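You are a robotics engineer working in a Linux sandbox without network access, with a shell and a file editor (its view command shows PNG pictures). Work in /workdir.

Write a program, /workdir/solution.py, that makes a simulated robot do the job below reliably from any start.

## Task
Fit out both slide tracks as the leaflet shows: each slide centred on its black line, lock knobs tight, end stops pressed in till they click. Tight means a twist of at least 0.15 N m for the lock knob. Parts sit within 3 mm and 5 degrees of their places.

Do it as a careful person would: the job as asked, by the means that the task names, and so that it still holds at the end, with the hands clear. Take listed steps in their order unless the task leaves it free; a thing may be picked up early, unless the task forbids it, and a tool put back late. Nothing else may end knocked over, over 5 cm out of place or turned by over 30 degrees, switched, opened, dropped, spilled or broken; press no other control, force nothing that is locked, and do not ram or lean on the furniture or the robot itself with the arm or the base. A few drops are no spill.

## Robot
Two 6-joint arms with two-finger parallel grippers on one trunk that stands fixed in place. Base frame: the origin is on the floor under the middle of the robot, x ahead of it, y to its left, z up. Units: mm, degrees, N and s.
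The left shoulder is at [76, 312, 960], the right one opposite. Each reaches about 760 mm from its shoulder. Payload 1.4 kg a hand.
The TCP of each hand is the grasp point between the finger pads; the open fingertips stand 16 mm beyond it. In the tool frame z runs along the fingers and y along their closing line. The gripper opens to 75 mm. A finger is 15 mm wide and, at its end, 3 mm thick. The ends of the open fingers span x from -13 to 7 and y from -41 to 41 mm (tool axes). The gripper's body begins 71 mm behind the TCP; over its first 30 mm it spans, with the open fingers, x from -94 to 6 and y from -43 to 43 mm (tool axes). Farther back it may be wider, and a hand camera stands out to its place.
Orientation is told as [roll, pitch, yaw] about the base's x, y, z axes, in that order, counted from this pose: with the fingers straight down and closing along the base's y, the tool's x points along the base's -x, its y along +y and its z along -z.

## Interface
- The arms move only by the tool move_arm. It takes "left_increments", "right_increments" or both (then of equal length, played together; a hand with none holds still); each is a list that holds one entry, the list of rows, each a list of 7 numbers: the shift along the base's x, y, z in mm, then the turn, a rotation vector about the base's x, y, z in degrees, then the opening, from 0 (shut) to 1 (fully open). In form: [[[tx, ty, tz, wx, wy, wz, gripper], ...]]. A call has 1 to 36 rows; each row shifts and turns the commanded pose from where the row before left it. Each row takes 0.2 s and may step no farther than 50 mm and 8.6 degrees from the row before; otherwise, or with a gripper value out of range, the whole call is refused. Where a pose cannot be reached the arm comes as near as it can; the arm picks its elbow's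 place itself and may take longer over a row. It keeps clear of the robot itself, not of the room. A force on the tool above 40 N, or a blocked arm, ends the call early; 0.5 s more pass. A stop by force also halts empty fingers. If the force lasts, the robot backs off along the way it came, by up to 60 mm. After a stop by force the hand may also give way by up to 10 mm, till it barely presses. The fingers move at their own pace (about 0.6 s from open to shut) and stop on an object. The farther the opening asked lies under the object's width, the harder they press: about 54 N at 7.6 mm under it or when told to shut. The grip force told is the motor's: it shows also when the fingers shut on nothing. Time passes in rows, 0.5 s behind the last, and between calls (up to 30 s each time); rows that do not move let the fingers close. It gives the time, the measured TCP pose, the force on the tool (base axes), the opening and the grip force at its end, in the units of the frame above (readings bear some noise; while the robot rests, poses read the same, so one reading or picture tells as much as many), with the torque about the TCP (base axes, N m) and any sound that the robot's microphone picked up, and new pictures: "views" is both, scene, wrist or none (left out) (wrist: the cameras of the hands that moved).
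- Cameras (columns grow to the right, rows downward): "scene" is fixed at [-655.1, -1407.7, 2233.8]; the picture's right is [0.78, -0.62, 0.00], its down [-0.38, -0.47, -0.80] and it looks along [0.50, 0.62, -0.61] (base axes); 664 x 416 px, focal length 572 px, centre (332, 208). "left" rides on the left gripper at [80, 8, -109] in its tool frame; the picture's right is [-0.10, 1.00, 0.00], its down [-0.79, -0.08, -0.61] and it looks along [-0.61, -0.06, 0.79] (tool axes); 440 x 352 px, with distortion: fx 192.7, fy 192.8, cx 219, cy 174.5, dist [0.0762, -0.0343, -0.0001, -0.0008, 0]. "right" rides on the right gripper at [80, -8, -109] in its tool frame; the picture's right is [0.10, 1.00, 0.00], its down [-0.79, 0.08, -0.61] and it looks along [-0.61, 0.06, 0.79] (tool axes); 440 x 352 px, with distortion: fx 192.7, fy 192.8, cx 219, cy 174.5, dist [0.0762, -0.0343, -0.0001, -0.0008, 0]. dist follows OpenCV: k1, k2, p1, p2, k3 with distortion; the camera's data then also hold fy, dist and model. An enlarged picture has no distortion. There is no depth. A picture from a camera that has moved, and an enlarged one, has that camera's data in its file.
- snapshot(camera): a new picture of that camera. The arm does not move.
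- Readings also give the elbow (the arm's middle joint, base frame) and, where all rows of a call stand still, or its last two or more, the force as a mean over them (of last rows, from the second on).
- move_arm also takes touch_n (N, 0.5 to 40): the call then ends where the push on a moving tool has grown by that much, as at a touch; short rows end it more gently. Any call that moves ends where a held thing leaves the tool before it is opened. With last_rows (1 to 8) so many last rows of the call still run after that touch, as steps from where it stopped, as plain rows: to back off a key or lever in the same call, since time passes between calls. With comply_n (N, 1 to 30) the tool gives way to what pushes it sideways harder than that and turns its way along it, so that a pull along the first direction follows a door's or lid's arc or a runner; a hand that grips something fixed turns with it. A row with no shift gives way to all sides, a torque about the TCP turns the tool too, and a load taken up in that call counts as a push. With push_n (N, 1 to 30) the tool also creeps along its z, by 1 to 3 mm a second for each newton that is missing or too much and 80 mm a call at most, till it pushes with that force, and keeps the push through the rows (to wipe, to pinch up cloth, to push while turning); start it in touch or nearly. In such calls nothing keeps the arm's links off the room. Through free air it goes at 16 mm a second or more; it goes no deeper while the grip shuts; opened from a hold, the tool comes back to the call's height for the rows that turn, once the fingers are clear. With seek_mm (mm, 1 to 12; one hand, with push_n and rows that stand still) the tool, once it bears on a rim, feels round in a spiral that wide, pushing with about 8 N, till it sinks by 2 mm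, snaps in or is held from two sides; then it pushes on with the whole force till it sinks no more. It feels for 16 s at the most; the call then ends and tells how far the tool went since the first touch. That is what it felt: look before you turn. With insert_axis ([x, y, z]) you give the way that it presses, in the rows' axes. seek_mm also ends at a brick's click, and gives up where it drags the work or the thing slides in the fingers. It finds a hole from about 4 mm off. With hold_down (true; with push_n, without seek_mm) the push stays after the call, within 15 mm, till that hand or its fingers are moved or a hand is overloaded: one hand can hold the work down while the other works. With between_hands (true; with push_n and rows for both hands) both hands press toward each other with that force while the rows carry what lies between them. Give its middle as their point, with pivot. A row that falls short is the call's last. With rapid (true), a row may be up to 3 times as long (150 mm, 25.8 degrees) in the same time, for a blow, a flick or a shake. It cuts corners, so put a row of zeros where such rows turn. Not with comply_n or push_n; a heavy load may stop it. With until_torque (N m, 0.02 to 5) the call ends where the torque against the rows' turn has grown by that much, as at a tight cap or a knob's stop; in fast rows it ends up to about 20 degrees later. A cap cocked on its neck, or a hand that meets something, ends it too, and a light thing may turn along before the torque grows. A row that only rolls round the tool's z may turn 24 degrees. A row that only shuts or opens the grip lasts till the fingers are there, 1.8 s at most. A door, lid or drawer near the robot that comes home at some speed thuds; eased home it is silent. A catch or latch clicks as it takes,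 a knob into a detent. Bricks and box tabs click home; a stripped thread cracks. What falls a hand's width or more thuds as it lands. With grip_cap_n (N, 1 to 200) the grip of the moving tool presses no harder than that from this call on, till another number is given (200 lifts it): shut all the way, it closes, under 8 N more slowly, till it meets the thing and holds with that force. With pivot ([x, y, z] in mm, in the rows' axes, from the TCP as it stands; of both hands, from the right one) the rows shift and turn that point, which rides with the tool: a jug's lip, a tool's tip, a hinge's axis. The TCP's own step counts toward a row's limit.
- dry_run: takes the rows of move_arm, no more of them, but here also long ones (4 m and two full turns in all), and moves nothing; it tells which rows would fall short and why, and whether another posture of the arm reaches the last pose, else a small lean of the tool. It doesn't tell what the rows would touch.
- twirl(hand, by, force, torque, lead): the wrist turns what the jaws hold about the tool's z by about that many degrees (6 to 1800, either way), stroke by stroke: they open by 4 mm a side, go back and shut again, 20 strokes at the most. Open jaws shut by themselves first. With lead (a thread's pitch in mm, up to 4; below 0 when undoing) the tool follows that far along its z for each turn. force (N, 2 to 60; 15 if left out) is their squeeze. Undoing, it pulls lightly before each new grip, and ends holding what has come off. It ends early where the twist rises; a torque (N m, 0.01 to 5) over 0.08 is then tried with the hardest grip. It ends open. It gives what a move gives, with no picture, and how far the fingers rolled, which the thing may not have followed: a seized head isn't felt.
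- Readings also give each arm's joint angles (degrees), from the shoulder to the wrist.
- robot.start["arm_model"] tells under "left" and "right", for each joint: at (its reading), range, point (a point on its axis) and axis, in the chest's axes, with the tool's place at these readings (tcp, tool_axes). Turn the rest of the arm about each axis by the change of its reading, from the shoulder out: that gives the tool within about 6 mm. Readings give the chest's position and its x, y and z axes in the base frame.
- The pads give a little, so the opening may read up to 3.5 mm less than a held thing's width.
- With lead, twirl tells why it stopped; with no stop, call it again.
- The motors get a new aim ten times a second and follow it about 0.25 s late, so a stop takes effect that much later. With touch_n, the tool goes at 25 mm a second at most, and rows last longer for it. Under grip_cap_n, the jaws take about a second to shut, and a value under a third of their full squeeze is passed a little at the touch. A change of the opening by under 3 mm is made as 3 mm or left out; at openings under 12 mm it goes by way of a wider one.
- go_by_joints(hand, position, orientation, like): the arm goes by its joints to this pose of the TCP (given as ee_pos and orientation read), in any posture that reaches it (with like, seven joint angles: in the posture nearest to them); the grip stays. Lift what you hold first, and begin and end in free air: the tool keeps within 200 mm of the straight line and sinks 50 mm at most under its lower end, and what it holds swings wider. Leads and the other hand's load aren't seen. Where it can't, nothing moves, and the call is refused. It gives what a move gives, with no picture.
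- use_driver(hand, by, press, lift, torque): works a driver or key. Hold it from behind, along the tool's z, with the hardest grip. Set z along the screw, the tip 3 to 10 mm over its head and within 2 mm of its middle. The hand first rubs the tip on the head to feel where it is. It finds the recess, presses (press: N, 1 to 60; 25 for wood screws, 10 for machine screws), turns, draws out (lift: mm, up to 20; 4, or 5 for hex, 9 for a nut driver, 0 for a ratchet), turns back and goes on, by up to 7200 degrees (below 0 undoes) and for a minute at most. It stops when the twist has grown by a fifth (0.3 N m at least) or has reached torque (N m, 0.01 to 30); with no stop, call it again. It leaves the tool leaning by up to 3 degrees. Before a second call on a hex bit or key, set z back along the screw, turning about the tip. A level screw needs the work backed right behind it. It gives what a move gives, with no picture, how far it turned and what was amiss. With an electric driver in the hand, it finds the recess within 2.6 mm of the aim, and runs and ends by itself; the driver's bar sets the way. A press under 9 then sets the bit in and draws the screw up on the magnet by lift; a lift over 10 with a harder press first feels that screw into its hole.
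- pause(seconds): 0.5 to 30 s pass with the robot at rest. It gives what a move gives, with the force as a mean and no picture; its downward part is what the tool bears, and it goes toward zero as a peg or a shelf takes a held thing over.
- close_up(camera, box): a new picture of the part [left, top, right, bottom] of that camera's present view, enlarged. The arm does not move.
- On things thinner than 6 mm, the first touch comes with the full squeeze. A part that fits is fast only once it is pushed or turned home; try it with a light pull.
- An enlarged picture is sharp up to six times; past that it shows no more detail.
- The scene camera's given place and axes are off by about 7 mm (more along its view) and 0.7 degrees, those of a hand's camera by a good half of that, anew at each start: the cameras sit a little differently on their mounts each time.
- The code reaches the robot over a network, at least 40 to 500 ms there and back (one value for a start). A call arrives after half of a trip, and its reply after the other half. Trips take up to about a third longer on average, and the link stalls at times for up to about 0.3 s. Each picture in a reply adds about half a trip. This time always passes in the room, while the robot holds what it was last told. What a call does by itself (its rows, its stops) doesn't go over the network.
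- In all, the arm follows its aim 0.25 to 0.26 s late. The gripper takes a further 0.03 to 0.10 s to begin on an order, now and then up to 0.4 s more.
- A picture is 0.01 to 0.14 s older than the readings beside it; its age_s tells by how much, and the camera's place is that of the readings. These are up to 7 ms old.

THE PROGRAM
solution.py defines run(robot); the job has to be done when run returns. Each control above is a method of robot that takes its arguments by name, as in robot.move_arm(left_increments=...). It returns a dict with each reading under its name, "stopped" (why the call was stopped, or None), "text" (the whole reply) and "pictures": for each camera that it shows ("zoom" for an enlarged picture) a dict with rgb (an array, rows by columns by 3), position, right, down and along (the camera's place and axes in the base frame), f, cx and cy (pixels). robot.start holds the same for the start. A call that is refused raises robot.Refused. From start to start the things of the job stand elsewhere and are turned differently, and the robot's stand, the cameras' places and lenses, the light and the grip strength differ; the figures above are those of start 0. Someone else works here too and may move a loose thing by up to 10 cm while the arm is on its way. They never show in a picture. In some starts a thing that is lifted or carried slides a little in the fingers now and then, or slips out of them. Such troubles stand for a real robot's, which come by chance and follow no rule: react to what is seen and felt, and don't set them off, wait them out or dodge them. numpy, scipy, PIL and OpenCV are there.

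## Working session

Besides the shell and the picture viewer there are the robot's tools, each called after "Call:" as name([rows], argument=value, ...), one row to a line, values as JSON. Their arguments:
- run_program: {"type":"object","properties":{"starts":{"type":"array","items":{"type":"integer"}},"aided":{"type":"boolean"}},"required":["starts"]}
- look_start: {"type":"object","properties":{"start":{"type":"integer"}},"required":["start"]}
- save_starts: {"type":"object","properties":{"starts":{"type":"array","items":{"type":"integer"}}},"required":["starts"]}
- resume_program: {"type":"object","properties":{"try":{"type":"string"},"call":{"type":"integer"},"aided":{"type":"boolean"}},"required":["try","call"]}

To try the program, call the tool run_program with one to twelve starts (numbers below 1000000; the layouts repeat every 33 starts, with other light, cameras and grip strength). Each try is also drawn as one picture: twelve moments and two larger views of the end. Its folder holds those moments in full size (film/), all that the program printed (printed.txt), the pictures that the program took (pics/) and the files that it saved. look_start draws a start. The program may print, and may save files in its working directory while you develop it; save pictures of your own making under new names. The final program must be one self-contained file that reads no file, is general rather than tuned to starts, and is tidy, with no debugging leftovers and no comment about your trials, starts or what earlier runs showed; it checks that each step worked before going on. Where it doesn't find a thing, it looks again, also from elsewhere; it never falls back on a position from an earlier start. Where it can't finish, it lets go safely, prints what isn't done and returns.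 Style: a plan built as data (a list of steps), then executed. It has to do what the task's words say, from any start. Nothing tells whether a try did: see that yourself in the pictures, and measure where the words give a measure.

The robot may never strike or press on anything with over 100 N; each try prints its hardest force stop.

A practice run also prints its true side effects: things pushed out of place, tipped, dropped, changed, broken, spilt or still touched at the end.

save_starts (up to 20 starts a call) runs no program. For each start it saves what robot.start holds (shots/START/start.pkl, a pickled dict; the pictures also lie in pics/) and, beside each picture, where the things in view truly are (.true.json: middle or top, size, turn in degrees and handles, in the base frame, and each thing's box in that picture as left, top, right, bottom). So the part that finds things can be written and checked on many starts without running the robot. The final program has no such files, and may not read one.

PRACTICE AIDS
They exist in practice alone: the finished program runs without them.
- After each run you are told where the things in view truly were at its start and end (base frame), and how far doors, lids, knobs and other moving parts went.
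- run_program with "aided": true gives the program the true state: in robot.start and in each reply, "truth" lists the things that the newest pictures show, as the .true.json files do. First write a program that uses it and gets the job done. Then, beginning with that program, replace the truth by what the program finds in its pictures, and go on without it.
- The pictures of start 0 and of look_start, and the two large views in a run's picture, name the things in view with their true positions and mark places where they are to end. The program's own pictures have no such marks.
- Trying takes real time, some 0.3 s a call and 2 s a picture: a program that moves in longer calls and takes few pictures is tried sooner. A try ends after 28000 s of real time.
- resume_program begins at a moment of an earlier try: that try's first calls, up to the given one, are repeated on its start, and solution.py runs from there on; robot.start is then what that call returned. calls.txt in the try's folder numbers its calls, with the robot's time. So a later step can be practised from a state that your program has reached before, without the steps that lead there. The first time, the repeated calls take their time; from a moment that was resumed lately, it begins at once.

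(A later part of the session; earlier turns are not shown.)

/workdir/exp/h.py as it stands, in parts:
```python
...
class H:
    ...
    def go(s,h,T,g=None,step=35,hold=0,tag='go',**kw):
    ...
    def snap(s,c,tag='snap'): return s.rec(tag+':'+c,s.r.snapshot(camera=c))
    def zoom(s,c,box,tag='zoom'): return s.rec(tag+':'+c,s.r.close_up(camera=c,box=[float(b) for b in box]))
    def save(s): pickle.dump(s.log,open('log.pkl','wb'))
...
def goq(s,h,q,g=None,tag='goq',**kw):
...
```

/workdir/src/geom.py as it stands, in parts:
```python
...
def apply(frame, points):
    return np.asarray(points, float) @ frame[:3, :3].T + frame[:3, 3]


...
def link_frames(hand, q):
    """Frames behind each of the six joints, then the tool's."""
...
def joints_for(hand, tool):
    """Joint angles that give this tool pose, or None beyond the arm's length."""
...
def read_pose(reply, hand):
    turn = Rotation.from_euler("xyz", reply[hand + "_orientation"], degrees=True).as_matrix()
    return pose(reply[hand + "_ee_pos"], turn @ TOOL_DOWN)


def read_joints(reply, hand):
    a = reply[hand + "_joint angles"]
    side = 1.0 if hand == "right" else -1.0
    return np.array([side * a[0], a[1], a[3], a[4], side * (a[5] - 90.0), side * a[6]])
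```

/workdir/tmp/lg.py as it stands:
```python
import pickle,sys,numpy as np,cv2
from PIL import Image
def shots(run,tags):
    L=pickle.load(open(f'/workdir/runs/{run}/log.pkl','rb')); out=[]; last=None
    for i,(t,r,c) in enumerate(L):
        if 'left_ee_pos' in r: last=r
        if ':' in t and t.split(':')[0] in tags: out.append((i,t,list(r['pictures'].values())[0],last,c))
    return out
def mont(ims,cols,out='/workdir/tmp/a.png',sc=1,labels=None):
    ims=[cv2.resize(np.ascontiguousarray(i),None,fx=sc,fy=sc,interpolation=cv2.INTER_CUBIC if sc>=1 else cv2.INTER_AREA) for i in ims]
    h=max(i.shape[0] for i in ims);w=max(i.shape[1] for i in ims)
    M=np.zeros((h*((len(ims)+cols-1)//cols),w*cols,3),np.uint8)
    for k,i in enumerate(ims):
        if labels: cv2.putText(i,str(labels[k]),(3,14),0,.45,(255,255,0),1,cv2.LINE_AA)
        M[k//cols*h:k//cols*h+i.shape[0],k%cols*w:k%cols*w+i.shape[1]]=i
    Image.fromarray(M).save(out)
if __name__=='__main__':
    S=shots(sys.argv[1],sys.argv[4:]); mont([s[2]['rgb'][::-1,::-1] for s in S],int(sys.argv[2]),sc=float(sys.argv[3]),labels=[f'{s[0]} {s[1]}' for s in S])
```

Call:
run_program(starts=[2])

```text
start 2: the program ran to its end; ended at 135 s after 147 calls; force stops 0; side effects: none; picture: runs/006_start2/film.png
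truly, at the start (base frame, mm): snap slide middle [296.0, -349.0, 752.0], turned 0.0 degrees; hinge car middle [501.0, -208.0, 762.0], turned 19.0 degrees; eye slide middle [604.0, -188.0, 760.0], turned 155.0 degrees; snap slide middle [331.0, -90.0, 752.0], turned 22.0 degrees; hinge car middle [388.0, -203.0, 762.0], turned -4.0 degrees; eye slide middle [592.0, -305.0, 760.0], turned 133.0 degrees; lock knob middle [522.0, 538.0, 752.0], turned 65.0 degrees; lock knob middle [647.0, 374.0, 753.0], turned -172.0 degrees; end stop middle [378.0, 418.0, 751.0], turned 49.0 degrees; end stop middle [324.0, 488.0, 751.0], turned 128.0 degrees; end stop middle [437.0, 417.0, 751.0], turned 166.0 degrees; end stop middle [398.0, 485.0, 751.0], turned -101.0 degrees; hood bow middle [490.0, -429.0, 836.0], turned 0.0 degrees; hood bow middle [490.0, -501.0, 836.0], turned 0.0 degrees; thumb nut middle [328.0, -650.0, 750.0], turned -90.0 degrees; teak pad middle [490.0, -570.0, 750.0], turned -90.0 degrees
truly, at the end (base frame, mm): hinge car middle [501.0, -208.0, 762.0], turned 19.0 degrees; eye slide middle [604.0, -188.0, 760.0], turned 155.0 degrees; snap slide middle [331.0, -90.0, 752.0], turned 22.0 degrees; hinge car middle [388.0, -203.0, 762.0], turned -4.0 degrees; eye slide middle [592.0, -305.0, 760.0], turned 133.0 degrees; lock knob middle [522.0, 538.0, 752.0], turned 65.0 degrees; lock knob middle [647.0, 374.0, 753.0], turned -172.0 degrees; end stop middle [378.0, 418.0, 751.0], turned 49.0 degrees; end stop middle [324.0, 488.0, 751.0], turned 128.0 degrees; end stop middle [437.0, 417.0, 751.0], turned 166.0 degrees; end stop middle [398.0, 485.0, 751.0], turned -101.0 degrees; slide track leaflet middle [741.0, 59.0, 873.0], turned -91.0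 degrees; hood bow middle [490.0, -429.0, 836.0], turned 0.0 degrees; deck screw box middle [770.0, -360.0, 762.0], turned -90.0 degrees
8.9 err [ 0.3 -2.7  9.2] [ 10.77   0.13 -27.68] q [34.4 61.6 55.1 46.1 10.6 62.3] dq [-1.99 -8.43 15.04 -7.47 -1.11 27.6 ] F [0.2, 0.1, 1.3] None
press right t 120.1 err [ 0.5 -2.1  9.7] [ 10.84   0.01 -27.64] q [34.4 62.1 55.3 45.4 10.6 62.3] dq [-1.99 -8.22 14.66 -7.31 -1.11 27.6 ] F [0.0, 0.5, 0.6] None
press right t 121.3 err [ 1.1 -1.7 10.3] [ 10.84   0.01 -27.64] q [34.4 62.5 55.4 44.8 10.6 62.3] dq [-1.99 -8.13 14.25 -7.08 -1.11 27.6 ] F [-0.1, 0.1, 1.0] None
press right t 122.4 err [ 0.8 -1.8 10.2] [ 10.93  -0.02 -27.61] q [34.4 62.9 55.8 44.  10.6 62.3] dq [-1.99 -8.08 14.18 -7.08 -1.11 27.6 ] F [0.4, -0.5, -0.4] None
press right t 123.6 err [ 1.3 -1.6 14.8] [ 10.93  -0.02 -27.61] q [34.4 63.  55.8 43.9 10.6 62.3] dq [-1.99 -8.35 13.77 -6.4  -1.11 27.6 ] F [0.5, 0.0, 3.6] None
press right t 124.7 err [ 1.3 -1.5 19.4] [ 10.93  -0.02 -27.61] q [34.4 63.  55.8 43.8 10.6 62.4] dq [-1.99 -8.74 13.41 -5.74 -1.11 27.7 ] F [0.5, 0.1, 6.5] None
press right t 125.9 err [ 1.  -1.3 24. ] [ 10.93  -0.02 -27.61] q [34.5 63.1 55.8 43.8 10.6 62.4] dq [-1.89 -9.06 13.1  -5.01 -1.11 27.7 ] F [0.0, -0.9, 8.0] None
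press right t 127.1 err [ 1.1 -1.5 28.7] [ 10.93  -0.02 -27.61] q [34.4 63.1 55.8 43.7 10.6 62.4] dq [-1.99 -9.5  12.84 -4.4  -1.11 27.7 ] F [-1.4, -1.2, 8.7] None
press right t 128.2 err [ 1.  -1.7 33.2] [ 10.93  -0.02 -27.61] q [34.4 63.1 55.9 43.7 10.6 62.4] dq [-1.99 -9.97 12.72 -3.72 -1.11 27.7 ] F [-4.8, -2.9, 9.7] None
press right t 129.4 err [ 1.2 -1.8 37.8] [ 10.84   0.01 -27.64] q [34.4 63.2 55.9 43.6 10.6 62.3] dq [ -1.99 -10.36  12.55  -3.16  -1.11  27.6 ] F [-6.0, -4.5, 10.3] None
press right t 130.5 err [ 1.  -1.3 42.1] [ 10.74   0.04 -27.57] q [34.5 63.4 55.5 44.  10.6 62.3] dq [ -1.89 -10.67  12.02  -2.12  -1.11  27.6 ] F [-7.6, -5.8, 12.1] None
press right t 131.7 err [ 1.  -1.3 46.8] [ 10.74   0.04 -27.57] q [34.5 63.5 55.5 43.9 10.6 62.3] dq [ -1.89 -11.1   11.93  -1.6   -1.11  27.6 ] F [-9.4, -6.0, 14.0] None
press right t 132.9 err [ 1.2 -1.2 52. ] [ 10.74   0.05 -27.47] q [34.5 63.6 55.4 43.9 10.6 62.2] dq [ -1.89 -11.56  11.79  -1.    -1.11  27.5 ] F [-7.0, -4.4, 15.8] None
press right t 134.0 err [ 1.1 -1.2 56.6] [ 10.74   0.05 -27.47] q [34.5 63.6 55.4 43.9 10.6 62.2] dq [ -1.89 -12.13  11.79  -0.43  -1.11  27.5 ] F [-8.0, -5.9, 17.4] None
press right t 135.2 err [ 1.  -1.2 61.2] [ 10.65   0.09 -27.31] q [34.5 63.7 55.3 43.9 10.6 62. ] dq [ -1.89 -12.63  11.74   0.12  -1.11  27.3 ] F [-10.5, -6.9, 18.6] None
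real 83.72204947471619
```

```bash
cd /workdir; grep -v "^fr" runs/006_start2/printed.txt | cut -c1-260 | head -62 | tail -50; python3 tmp/lg.py 006_start2 4 1.0 other
```

```text
0.0 43.3
grip right t 10.9 err [-0.5 -3.1  1.1] [-0.1 -0.3 -0. ] q [  8.6   9.9 100.4  69.4   0.1   8.6] dq [-0.45 -0.46  0.31 -0.15  0.1  -0.45] F [1.9, -0.5, 1.0] None
75.0 0.0
grip right t 12.8 err [-0.3 -3.   0.9] [-0.1 -0.4 -0. ] q [  8.6   9.9 100.4  69.3   0.1   8.6] dq [-0.45 -0.46  0.31 -0.25  0.1  -0.45] F [1.0, -0.7, 0.7] None
38.1 0.1
grip right t 14.6 err [-0.6 -3.5  0.8] [-0.1 -0.3 -0. ] q [  8.5   9.9 100.4  69.4   0.1   8.5] dq [-0.55 -0.46  0.31 -0.15  0.1  -0.55] F [-0.2, -0.9, -0.4] None
14.9 0.1
grip right t 16.4 err [-0.3 -3.   0.2] [-0.1 -0.4 -0. ] q [  8.6   9.9 100.6  69.2   0.1   8.6] dq [-0.45 -0.46  0.51 -0.35  0.1  -0.45] F [0.9, 0.2, 1.9] None
0.0 42.8
[-14.76   4.55 114.21  49.17  38.43  71.02]
goq left t 19.8 err [ 1.2  3.  -1.1] q [-14.5   4.9 113.9  49.5  37.9  70.6] dq [ 0.33  0.36 -0.34  0.35 -0.53 -0.36] F [1.4, -0.4, 0.7] None []
goq right t 21.9 err [-0.6 -1.6  1. ] q [40.7 42.5 76.  61.9 -0.4 40.7] dq [-0.25 -0.07 -0.02  0.41 -0.4  -0.35] F [-4.3, -3.3, -0.3] None []
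224.33187145020335 156.7688353607173
goq right t 23.9 err [ 0.2 -0.6  1.9] q [44.8 44.9 71.3 63.5 -0.1  0.6] dq [-0.18 -0.51  0.4  -0.19 -0.1   0.62] F [-4.8, -4.9, -0.5] None []
224.33187145020335 156.7688353607173
goq right t 25.2 err [ 0.7 -2.1  0.2] q [ 46.2  44.9  71.8  63.4  -0.1 -13.6] dq [-2.89  2.41 -4.23  1.95 -0.07 27.31] F [2.3, 1.6, 0.0] None ['right hand out of reach, approached as far as the arm can']
224.33187145020335 156.7688353607173
goq right t 29.5 err [-2.3 -1.5 -3.8] q [ 39.4  31.8  94.8  54.3  -0.1 113.4] dq [ 0.5  -4.07  7.49 -2.56 -0.04 29.6 ] F [2.7, 2.2, 0.2] None []
224.33187145020335 156.7688353607173
skip -75 0 0
goq right t 32.0 err [-1.4 -1.3 -3.4] q [ 27.   28.8 114.3  17.  -34.2  63.5] dq [-1.7   0.01  4.16 -2.14  0.14 27.93] F [1.5, 2.0, -1.1] None []
224.49118219598478 156.39541183350093
goq right t 35.2 err [-3.1 -5.1 -6.5] q [ 37.   28.  103.2  30.5 -23.9 -18.6] dq [-3.16  3.57 -3.2   1.84 -1.49 27.08] F [2.2, 1.1, -0.7] None []
224.4975568755863 157.03851823279132
skip 0 0 -25
goq left t 38.7 err [-3.1 -2.  -1.2] q [  5.2   9.  101.9  69.    0.3   6. ] dq [-0.27 -0.75  1.14 -0.46  0.31  0.63] F [-4.5, -2.0, -2.6] None []
goq right t 41.7 err [-2.81  0.63  3.44] q [19.4 43.3 86.7 38.9  8.4 47.2] dq [-2.26 -4.16  6.63 -3.45 -0.86 26.58] F [-0.7, -0.1, 0.8] None []
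f0 right t 42.8 err [ -9.7  -2.3 -11.6] q [16.5 42.6 83.2 37.2  6.  44.9] dq [-2.12 -1.8   6.   -2.15 -0.26 27.39] F [3.1, 0.2, -1.3] None []
goq left t 77.8 err [-1.41  3.67  4.57] q [ -4.1  34.1 101.6  52.7   2.5  -3.9] dq [ 0.31 -1.35  0.84 -0.04 -0.52  0.55] F [-0.2, 0.6, 0.8] None []
f0 left t 78.7 err [-6.6  2.1 -7.7] q [-7.1 33.7 98.1 50.2  0.5 -7. ] dq [0.37 1.3  0.29 0.47 0.45 0.48] F [0.3, 0.5, -1.5] None []
goq left t 113.7 err [ 3.5 -2.   0.2] q [ 5.3 10.4 99.9 69.6  0.4  5.2] dq [-0.19  0.65 -0.83  0.12  0.41 -0.29] F [3.3, 0.0, 1.2] None []
goq right t 115.2 err [-0.1 -6.9  5.2] q [34.  58.4 50.6 53.9 10.6 62. ] dq [ -2.32 -11.26  21.24 -10.77  -1.06  27.34] F [-7.6, -6.3, -1.0] None []
press right t 116.6 err [ 0.6 -2.5 11.4] [ 10.93  -0.01 -27.51] q [34.4 60.7 54.1 47.8 10.6 62.2] dq [-1.99 -8.86 15.38 -7.59 -1.11 27.5 ] F [1.4, -0.5, 1.7] None
press right t 117.8 err [-0.1 -2.6 10.2] [ 10.84   0.01 -27.64] q [34.4 61.  54.9 46.8 10.6 62.3] dq [-1.99 -8.78 15.47 -7.66 -1.11 27.6 ] F [1.3, 0.6, 1.2] None
press right t 118.9 err [ 0.3 -2.7  9.2] [ 10.77   0.13 -27.68] q [34.4 61.6 55.1 46.1 10.6 62.3] dq [-1.99 -8.43 15.04 -7.47 -1.11 27.6 ] F [0.2, 0.1, 1.3] None
press right t 120.1 err [ 0.5 -2.1  9.7] [ 10.84   0.01 -27.64] q [34.4 62.1 55.3 45.4 10.6 62.3] dq [-1.99 -8.22 14.66 -7.31 -1.11 27.6 ] F [0.0, 0.5, 0.6] None
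press right t 121.3 err [ 1.1 -1.7 10.3] [ 10.84   0.01 -27.64] q [34.4 62.5 55.4 44.8 10.6 62.3] dq [-1.99 -8.13 14.25 -7.08 -1.11 27.6 ] F [-0.1, 0.1, 1.0] None
press right t 122.4 err [ 0.8 -1.8 10.2] [ 10.93  -0.02 -27.61] q [34.4 62.9 55.8 44.  10.6 62.3] dq [-1.99 -8.08 14.18 -7.08 -1.11 27.6 ] F [0.4, -0.5, -0.4] None
press right t 123.6 err [ 1.3 -1.6 14.8] [ 10.93  -0.02 -27.61] q [34.4 63.  55.8 43.9 10.6 62.3] dq [-1.99 -8.35 13.77 -6.4  -1.11 27.6 ] F [0.5, 0.0, 3.6] None
press right t 124.7 err [ 1.3 -1.5 19.4] [ 10.93  -0.02 -27.61] q [34.4 63.  55.8 43.8 10.6 62.4] dq [-1.99 -8.74 13.41 -5.74 -1.11 27.7 ] F [0.5, 0.1, 6.5] None
press right t 125.9 err [ 1.  -1.3 24. ] [ 10.93  -0.02 -27.61] q [34.5 63.1 55.8 43.8 10.6 62.4] dq [-1.89 -9.06 13.1  -5.01 -1.11 27.7 ] F [0.0, -0.9, 8.0] None
press right t 127.1 err [ 1.1 -1.5 28.7] [ 10.93  -0.02 -27.61] q [34.4 63.1 55.8 43.7 10.6 62.4] dq [-1.99 -9.5  12.84 -4.4  -1.11 27.7 ] F [-1.4, -1.2, 8.7] None
press right t 128.2 err [ 1.  -1.7 33.2] [ 10.93  -0.02 -27.61] q [34.4 63.1 55.9 43.7 10.6 62.4] dq [-1.99 -9.97 12.72 -3.72 -1.11 27.7 ] F [-4.8, -2.9, 9.7] None
press right t 129.4 err [ 1.2 -1.8 37.8] [ 10.84   0.01 -27.64] q [34.4 63.2 55.9 43.6 10.6 62.3] dq [ -1.99 -10.36  12.55  -3.16  -1.11  27.6 ] F [-6.0, -4.5, 10.3] None
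press right t 130.5 err [ 1.  -1.3 42.1] [ 10.74   0.04 -27.57] q [34.5 63.4 55.5 44.  10.6 62.3] dq [ -1.89 -10.67  12.02  -2.12  -1.11  27.6 ] F [-7.6, -5.8, 12.1] None
press right t 131.7 err [ 1.  -1.3 46.8] [ 10.74   0.04 -27.57] q [34.5 63.5 55.5 43.9 10.6 62.3] dq [ -1.89 -11.1   11.93  -1.6   -1.11  27.6 ] F [-9.4, -6.0, 14.0] None
press right t 132.9 err [ 1.2 -1.2 52. ] [ 10.74   0.05 -27.47] q [34.5 63.6 55.4 43.9 10.6 62.2] dq [ -1.89 -11.56  11.79  -1.    -1.11  27.5 ] F [-7.0, -4.4, 15.8] None
press right t 134.0 err [ 1.1 -1.2 56.6] [ 10.74   0.05 -27.47] q [34.5 63.6 55.4 43.9 10.6 62.2] dq [ -1.89 -12.13  11.79  -0.43  -1.11  27.5 ] F [-8.0, -5.9, 17.4] None
press right t 135.2 err [ 1.  -1.2 61.2] [ 10.65   0.09 -27.31] q [34.5 63.7 55.3 43.9 10.6 62. ] dq [ -1.89 -12.63  11.74   0.12  -1.11  27.3 ] F [-10.5, -6.9, 18.6] None
real 83.72204947471619
```

View /workdir/tmp/a.png

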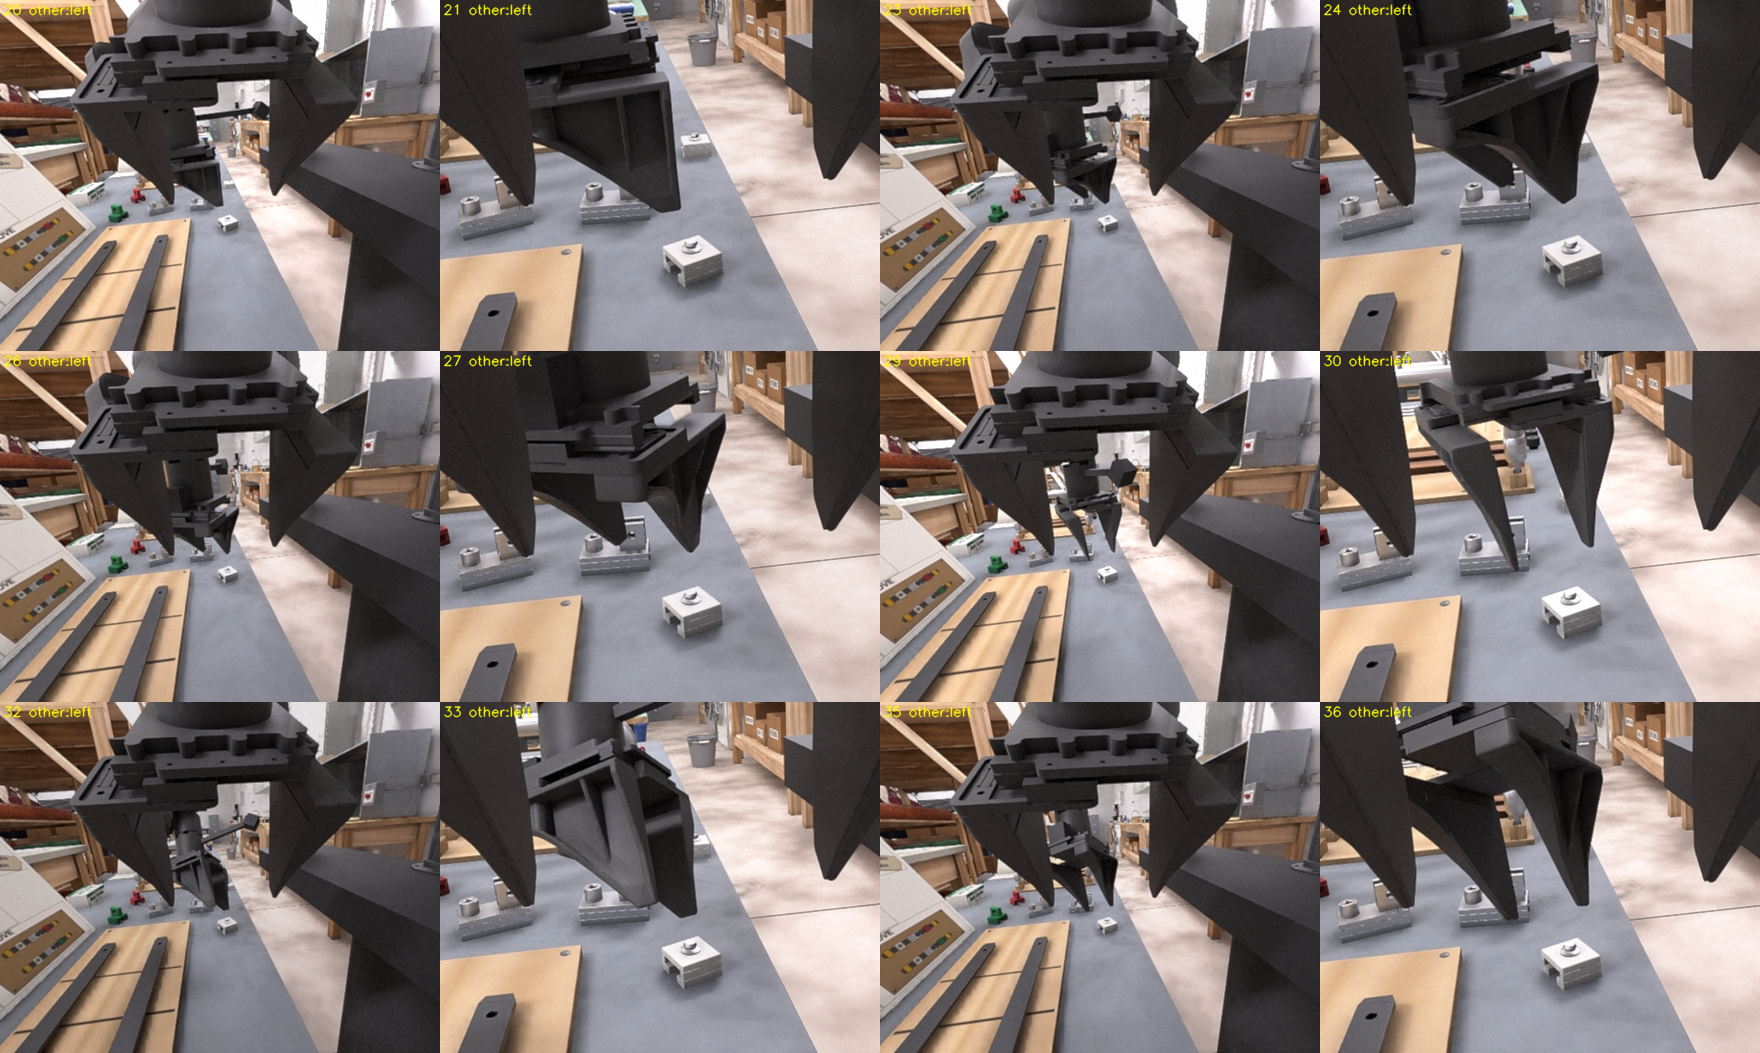

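```bash
cd /workdir; cat > tmp/t.py <<'E'
exec(open('/workdir/tmp/lib.py').read())
L=pickle.load(open('runs/006_start2/log.pkl','rb'))
for t,r,c in L:
    if 'right hand out of reach, approached as far as the arm can' in r: print(r['text'][-600:])
n=0
for t,r,c in L:
    if t in('f0','fr'):
        n+=1
        if n<=44: continue
        h='left'
        if t=='f0': q0=joints_for(h,c[h])
        qm=joints_for(h,read_pose(r,h))
        print('%5.2f'%(joints_for(h,c[h])-q0)[0],qm-q0,read_joints(r,h)-q0, 'err',qm-joints_for(h,c[h]))
S=shots('006_start2',['own','other'])
g=lambda i:(np.sqrt(i/255.)*255).astype('u1')
mont([g(s[2]['rgb']) for s in S[:8]]+[g(s[2]['rgb'][::-1,::-1]) for s in S[9::2]][:4],4,sc=1.1)
E
python3 tmp/t.py
```

```text
2, 1223.0]
right_ee_pos: [350.7, -12.1, 850.2]
right_orientation: [0.1, 0.1, 59.8]
right_contact_force: [2.3, 1.6, 0.0]
right_torque: [-0.01, 0.0, -0.04]
right_finger_gap: 44.6
right_finger_force: 0.1
right_joint angles: [46.2, 44.9, 0.0, 71.8, 63.4, 89.9, -13.6]
right_elbow: [203.0, -151.1, 1146.8]
right hand out of reach, approached as far as the arm can: row 3 (row 3: the arm would meet the other arm; short by 1.0 mm and 7.0 degrees)
right joints allow a turn about the tool's z of: [130.0, 0.0]
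chest position: [0.1, 0.0, 960.1]
chest axes: [[1.0, 0.0, 0.0], [0.0, 1.0, 0.0], [0.0, 0.0, 1.0]]
 0.00 [0.37 1.3  0.29 0.47 0.45 0.48] [0.32 1.28 0.26 0.46 0.5  0.42] err [0.37 1.3  0.29 0.47 0.45 0.48]
 0.20 [0.47 1.04 0.16 0.34 0.59 0.47] [0.42 0.98 0.26 0.26 0.5  0.52] err [ 0.27  0.84 -0.04  0.14  0.39  0.27]
 0.40 [0.38 0.96 0.25 0.25 0.48 0.48] [0.42 0.98 0.26 0.26 0.5  0.52] err [-0.02  0.56 -0.15 -0.15  0.08  0.08]
 0.60 [0.5  1.   0.32 0.32 0.5  0.5 ] [0.52 0.98 0.46 0.26 0.5  0.52] err [-0.1   0.4  -0.28 -0.28 -0.1  -0.1 ]
 0.80 [0.7  1.04 0.4  0.6  0.55 0.5 ] [0.72 0.98 0.46 0.56 0.6  0.52] err [-0.1   0.24 -0.4  -0.2  -0.25 -0.3 ]
 1.00 [0.74 1.06 0.5  0.99 0.6  0.65] [0.72 0.98 0.56 0.96 0.6  0.72] err [-0.26  0.06 -0.5  -0.01 -0.4  -0.35]
 1.20 [0.74 1.01 0.78 1.06 0.63 0.75] [0.82 0.98 0.76 1.06 0.7  0.72] err [-0.46 -0.19 -0.42 -0.14 -0.57 -0.45]
 1.40 [1.06 1.04 0.86 1.31 0.96 1.07] [1.02 0.98 0.86 1.26 1.   1.02] err [-0.34 -0.36 -0.54 -0.09 -0.44 -0.33]
 1.60 [1.1  1.09 1.09 1.42 1.1  1.12] [1.12 1.08 1.16 1.36 1.1  1.12] err [-0.5  -0.51 -0.51 -0.18 -0.5  -0.48]
 1.80 [1.39 1.13 1.76 1.47 1.47 1.41] [1.42 1.08 1.76 1.46 1.5  1.42] err [-0.41 -0.67 -0.04 -0.33 -0.33 -0.39]
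 2.00 [1.68 1.26 1.74 1.76 1.58 1.8 ] [1.72 1.28 1.76 1.66 1.6  1.82] err [-0.32 -0.74 -0.26 -0.24 -0.42 -0.2 ]
 2.20 [2.04 1.41 2.04 1.89 1.9  2.16] [2.02 1.38 2.06 1.86 1.9  2.12] err [-0.16 -0.79 -0.16 -0.31 -0.3  -0.04]
 2.40 [2.09 1.63 2.37 1.95 2.04 2.32] [2.12 1.58 2.46 1.96 2.   2.32] err [-0.31 -0.77 -0.03 -0.45 -0.36 -0.08]
 2.20 [2.03 1.65 2.41 1.99 1.95 2.26] [2.02 1.68 2.46 1.96 1.9  2.22] err [-0.17 -0.55  0.21 -0.21 -0.25  0.06]
 2.00 [1.88 1.66 2.37 2.1  1.99 2.01] [1.82 1.68 2.36 2.06 1.9  2.02] err [-0.12 -0.34  0.37  0.1  -0.01  0.01]
 1.80 [1.91 1.59 1.78 2.16 2.04 1.93] [1.92 1.58 1.76 2.16 2.   1.92] err [ 0.11 -0.21 -0.02  0.36  0.24  0.13]
 1.60 [1.76 1.64 1.45 2.15 1.93 1.78] [1.72 1.58 1.46 2.16 1.9  1.82] err [ 0.16  0.04 -0.15  0.55  0.33  0.18]
 1.40 [1.62 1.64 1.41 2.   1.72 1.64] [1.52 1.58 1.46 1.96 1.7  1.52] err [0.22 0.24 0.01 0.6  0.32 0.24]
 1.20 [1.4  1.57 1.42 1.26 1.56 1.32] [1.42 1.58 1.46 1.16 1.6  1.32] err [0.2  0.37 0.22 0.06 0.36 0.12]
 1.00 [1.31 1.47 1.46 1.14 1.45 1.23] [1.32 1.48 1.46 1.16 1.4  1.22] err [0.31 0.47 0.46 0.14 0.45 0.23]
 0.80 [1.17 1.46 1.36 1.07 1.24 1.09] [1.22 1.48 1.26 1.16 1.3  1.12] err [0.37 0.66 0.56 0.27 0.44 0.29]
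 0.60 [0.97 1.41 1.08 0.82 0.98 0.98] [0.92 1.38 1.16 0.86 1.   0.92] err [0.37 0.81 0.48 0.22 0.38 0.38]
 0.40 [0.71 1.05 0.93 0.64 0.91 0.72] [0.72 1.08 0.96 0.66 0.9  0.62] err [0.31 0.65 0.53 0.24 0.51 0.32]
 0.20 [0.62 0.71 0.85 0.27 0.72 0.62] [0.62 0.78 0.76 0.26 0.7  0.62] err [0.42 0.51 0.65 0.07 0.52 0.42]
 0.00 [0.16 0.77 0.51 0.31 0.2  0.17] [0.12 0.78 0.56 0.26 0.2  0.12] err [0.16 0.77 0.51 0.31 0.2  0.17]
-0.20 [ 0.01  0.57  0.27 -0.04  0.    0.01] [ 0.02  0.58  0.26 -0.04  0.    0.02] err [0.21 0.77 0.47 0.16 0.2  0.21]
-0.40 [ 0.02  0.55 -0.26  0.11  0.05  0.02] [ 0.02  0.48 -0.14  0.06  0.1   0.02] err [0.42 0.95 0.14 0.51 0.45 0.42]
-0.40 [ 0.02  0.5  -0.2  -0.    0.04  0.02] [ 0.02  0.48 -0.14  0.06  0.1   0.02] err [0.42 0.9  0.2  0.4  0.44 0.42]
-0.40 [ 0.02  0.51 -0.24  0.03  0.04  0.02] [ 0.02  0.48 -0.24  0.06  0.1   0.02] err [0.42 0.91 0.16 0.43 0.44 0.42]
 1.10 [0.73 0.61 1.01 0.71 0.78 0.74] [0.72 0.68 0.96 0.76 0.8  0.72] err [-0.37 -0.49 -0.09 -0.39 -0.32 -0.36]
 1.10 [0.72 0.68 0.9  0.86 0.69 0.73] [0.72 0.68 0.96 0.76 0.7  0.72] err [-0.38 -0.42 -0.2  -0.24 -0.41 -0.37]
 1.40 [1.19 0.67 1.39 0.84 1.02 1.19] [1.22 0.68 1.36 0.86 1.   1.12] err [-0.21 -0.73 -0.01 -0.56 -0.38 -0.21]
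 1.70 [1.37 0.93 1.56 1.21 1.1  1.38] [1.42 0.88 1.66 1.16 1.1  1.32] err [-0.33 -0.77 -0.14 -0.49 -0.6  -0.32]
-0.30 [ 0.16  0.68  1.23 -0.72  0.15  0.16] [ 0.12  0.68  1.26 -0.74  0.1   0.22] err [ 0.46  0.98  1.53 -0.42  0.45  0.46]
-0.30 [ 0.15  0.67  0.88 -0.77  0.2   0.25] [ 0.12  0.68  0.86 -0.74  0.2   0.22] err [ 0.45  0.97  1.18 -0.47  0.5   0.55]
-0.60 [-0.27  0.4   0.22 -0.81 -0.13 -0.17] [-0.28  0.38  0.26 -0.84 -0.1  -0.18] err [ 0.33  1.    0.82 -0.21  0.47  0.43]
-0.90 [-0.77  0.07  0.02 -0.94 -0.42 -0.67] [-0.78  0.08  0.06 -1.04 -0.5  -0.68] err [ 0.13  0.97  0.92 -0.04  0.48  0.23]
 1.60 [1.01 0.42 1.6  0.89 1.03 1.11] [1.02 0.48 1.56 0.86 1.   1.12] err [-0.59 -1.18 -0.   -0.71 -0.57 -0.49]
 1.70 [1.35 0.72 2.08 1.2  1.23 1.37] [1.32 0.68 2.16 1.06 1.2  1.32] err [-0.35 -0.98  0.38 -0.5  -0.47 -0.33]
 1.80 [1.48 1.05 2.13 1.3  1.37 1.5 ] [1.52 0.98 2.16 1.26 1.4  1.52] err [-0.32 -0.75  0.33 -0.5  -0.43 -0.3 ]
 1.90 [1.48 1.06 2.14 1.28 1.37 1.5 ] [1.52 0.98 2.26 1.26 1.4  1.52] err [-0.42 -0.84  0.24 -0.62 -0.53 -0.4 ]
 2.00 [1.61 1.26 2.12 1.69 1.52 1.64] [1.62 1.18 2.16 1.66 1.5  1.72] err [-0.39 -0.74  0.12 -0.31 -0.48 -0.36]
 2.10 [1.79 1.68 2.17 2.21 1.7  1.82] [1.72 1.68 2.16 2.26 1.7  1.82] err [-0.31 -0.42  0.07  0.11 -0.4  -0.28]
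 2.20 [1.79 1.7  2.14 2.22 1.69 1.92] [1.82 1.68 2.16 2.16 1.7  1.82] err [-0.41 -0.5  -0.06  0.02 -0.51 -0.28]
```

View /workdir/tmp/a.png

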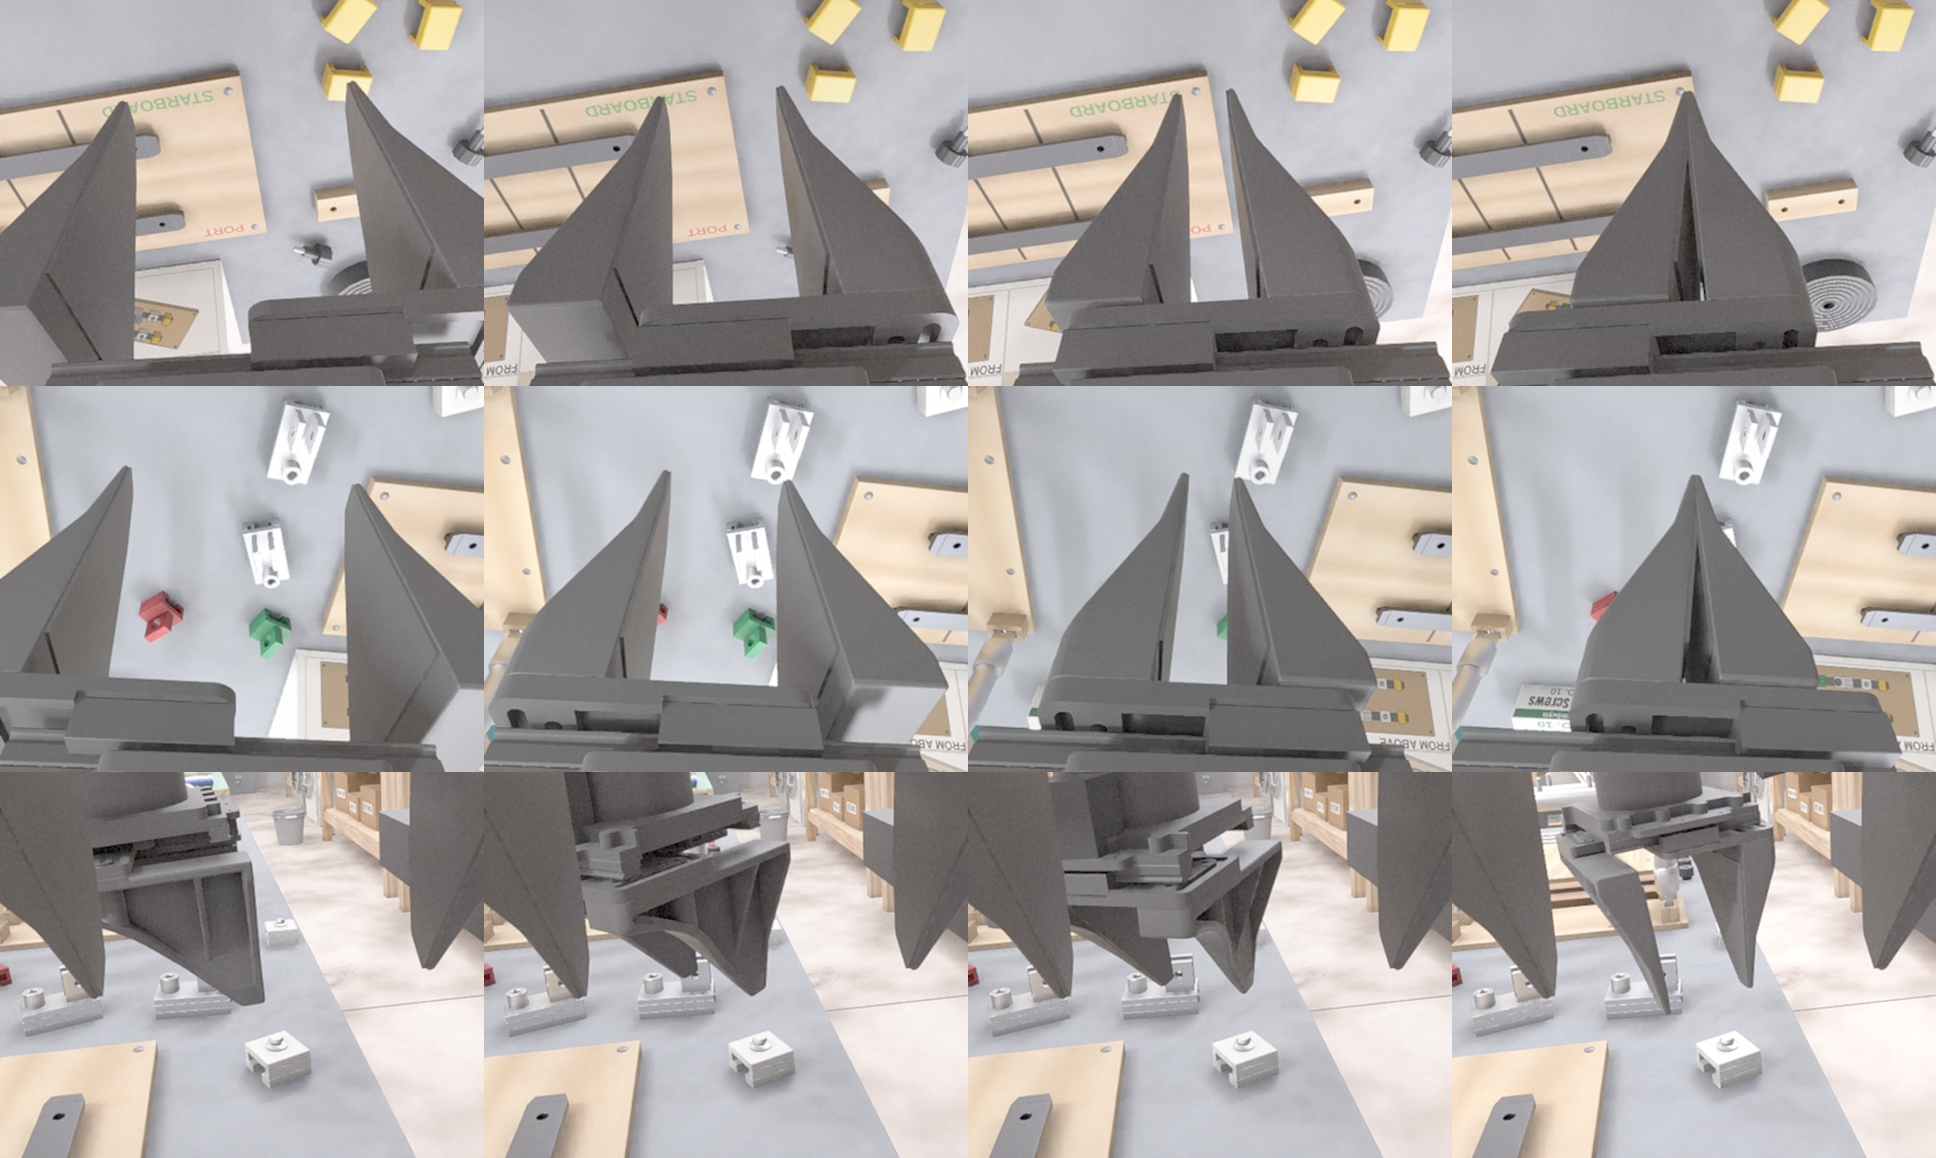

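```bash
cd /workdir
cat > tmp/t.py <<'E'
import json,glob,collections,numpy as np
for s in range(20):
    seen={}
    for f in glob.glob(f'shots/{s}/pics/*.true.json'):
        for t in json.load(open(f))['things']: seen[(t['name'],tuple(t['centre']))]=t
    print(s,[(n[:10],c,t['yaw']) for (n,c),t in sorted(seen.items()) if n not in('lock knob','hinge car','snap slide','eye slide','end stop','thumb nut','teak pad')])
    for (n,c),t in seen.items():
        if 'leaflet' in n: L=t
print(L)
E
python3 tmp/t.py
cat > exp/e4.py <<'E'

def run(robot):
    h=H(robot); t0=time.time()
    print(robot.dry_run(left_increments=[[[0,0,10,0,0,0,1]]]))
    goq(h,'left',np.array([45,-10,110,70,0,0.]))
    goq(h,'right',np.array([-45,-10,110,70,0,0.]))
    h.snap('scene','park')
    for hand,s in(('left',-1),('right',1)):
        q=np.array([s*42,5,85,80,0,s*20.])
        goq(h,hand,q); h.zoom(hand,[0,0,440,352],tag='first')
        for g in(1,.45,0):
            h.go(hand,h.cmd[hand],g=g,hold=3,tag='grip')
            h.zoom(hand,[130,120,310,264],tag='own')
        for q in([s*20,20,70,80,s*15,s*45],[s*-5,15,75,85,0,0],[s*-30,10,80,85,0,s*-30]):
            goq(h,hand,np.array(q,float)); h.zoom(hand,[0,0,440,352],tag='survey')
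        goq(h,hand,np.array([-45*s,-10,110,70,0,0.]),g=1)
    h.save(); print('real',time.time()-t0)
E
cat src/geom.py exp/h.py exp/e4.py > solution.py; python3 -c "
exec(open('src/geom.py').read())
np.set_printoptions(precision=1,suppress=True)
for q in([-45,-10,110,70,0,0],[42,5,85,80,0,20],[20,20,70,80,15,45],[-5,15,75,85,0,0],[-30,10,80,85,0,-30]): T=link_frames('right',q)[-1]; print(T[:3,3],apply(T,[80,0,-109]),T[:3,2])"
```

```text
0 [('hood bow', (540.0, -601.0, 836.0), 0.0), ('hood bow', (540.0, -529.0, 836.0), 0.0)]
1 []
2 [('hood bow', (490.0, -501.0, 836.0), 0.0), ('hood bow', (490.0, -429.0, 836.0), 0.0)]
3 [('slide trac', (724.0, -85.0, 873.0), -89.0)]
4 []
5 [('slide trac', (672.0, -147.0, 873.0), -92.0)]
6 []
7 [('hood bow', (490.0, -501.0, 836.0), 0.0), ('hood bow', (490.0, -429.0, 836.0), 0.0)]
8 [('slide trac', (735.0, -136.0, 873.0), -91.0)]
9 []
10 [('hood bow', (490.0, -501.0, 836.0), 0.0), ('hood bow', (490.0, -429.0, 836.0), 0.0)]
11 [('hood bow', (490.0, -601.0, 836.0), 0.0), ('hood bow', (490.0, -529.0, 836.0), 0.0)]
12 [('hood bow', (440.0, -579.0, 836.0), 0.0), ('slide trac', (684.0, -11.0, 873.0), -94.0)]
13 [('slide trac', (682.0, 28.0, 873.0), -87.0)]
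14 [('hood bow', (440.0, -501.0, 836.0), 0.0), ('hood bow', (440.0, -429.0, 836.0), 0.0)]
15 [('hood bow', (440.0, -529.0, 836.0), 0.0), ('slide trac', (699.0, 22.0, 873.0), -90.0), ('webbing ro', (700.0, 350.0, 753.0), 180.0)]
16 [('hood bow', (490.0, -701.0, 836.0), 0.0), ('hood bow', (490.0, -629.0, 836.0), 0.0)]
17 [('hood bow', (440.0, -601.0, 836.0), 0.0), ('hood bow', (440.0, -529.0, 836.0), 0.0)]
18 [('slide trac', (729.0, -80.0, 873.0), -92.0)]
19 [('hood bow', (390.0, -729.0, 836.0), 0.0), ('slide trac', (631.0, -243.0, 873.0), -95.0)]
{'name': 'slide track leaflet', 'centre': [631.0, -243.0, 873.0], 'size': [420.0, 193.0, 265.0], 'yaw': -95.0, 'tilt': 0, 'foot_top_z': [740.0, 1005.0], 'box': [10, 204, 229, 359]}
[ 218.5 -458.5  992.2] [ 149.4 -389.4 1085.7] [ 0.1 -0.1 -1. ]
[ 264.7  -95.5 1039.2] [ 177.3 -137.3 1133.4] [ 0.1  0.1 -1. ]
[ 409.1 -186.9 1023.7] [ 313.7 -133.5 1103.1] [ 0.2 -0.2 -1. ]
[ 369.2 -327.1 1031.8] [ 280.4 -319.3 1133.4] [ 0.1 -0.  -1. ]
[ 303.4 -465.9 1037.3] [ 215.4 -461.3 1139.8] [ 0.1 -0.  -1. ]
```

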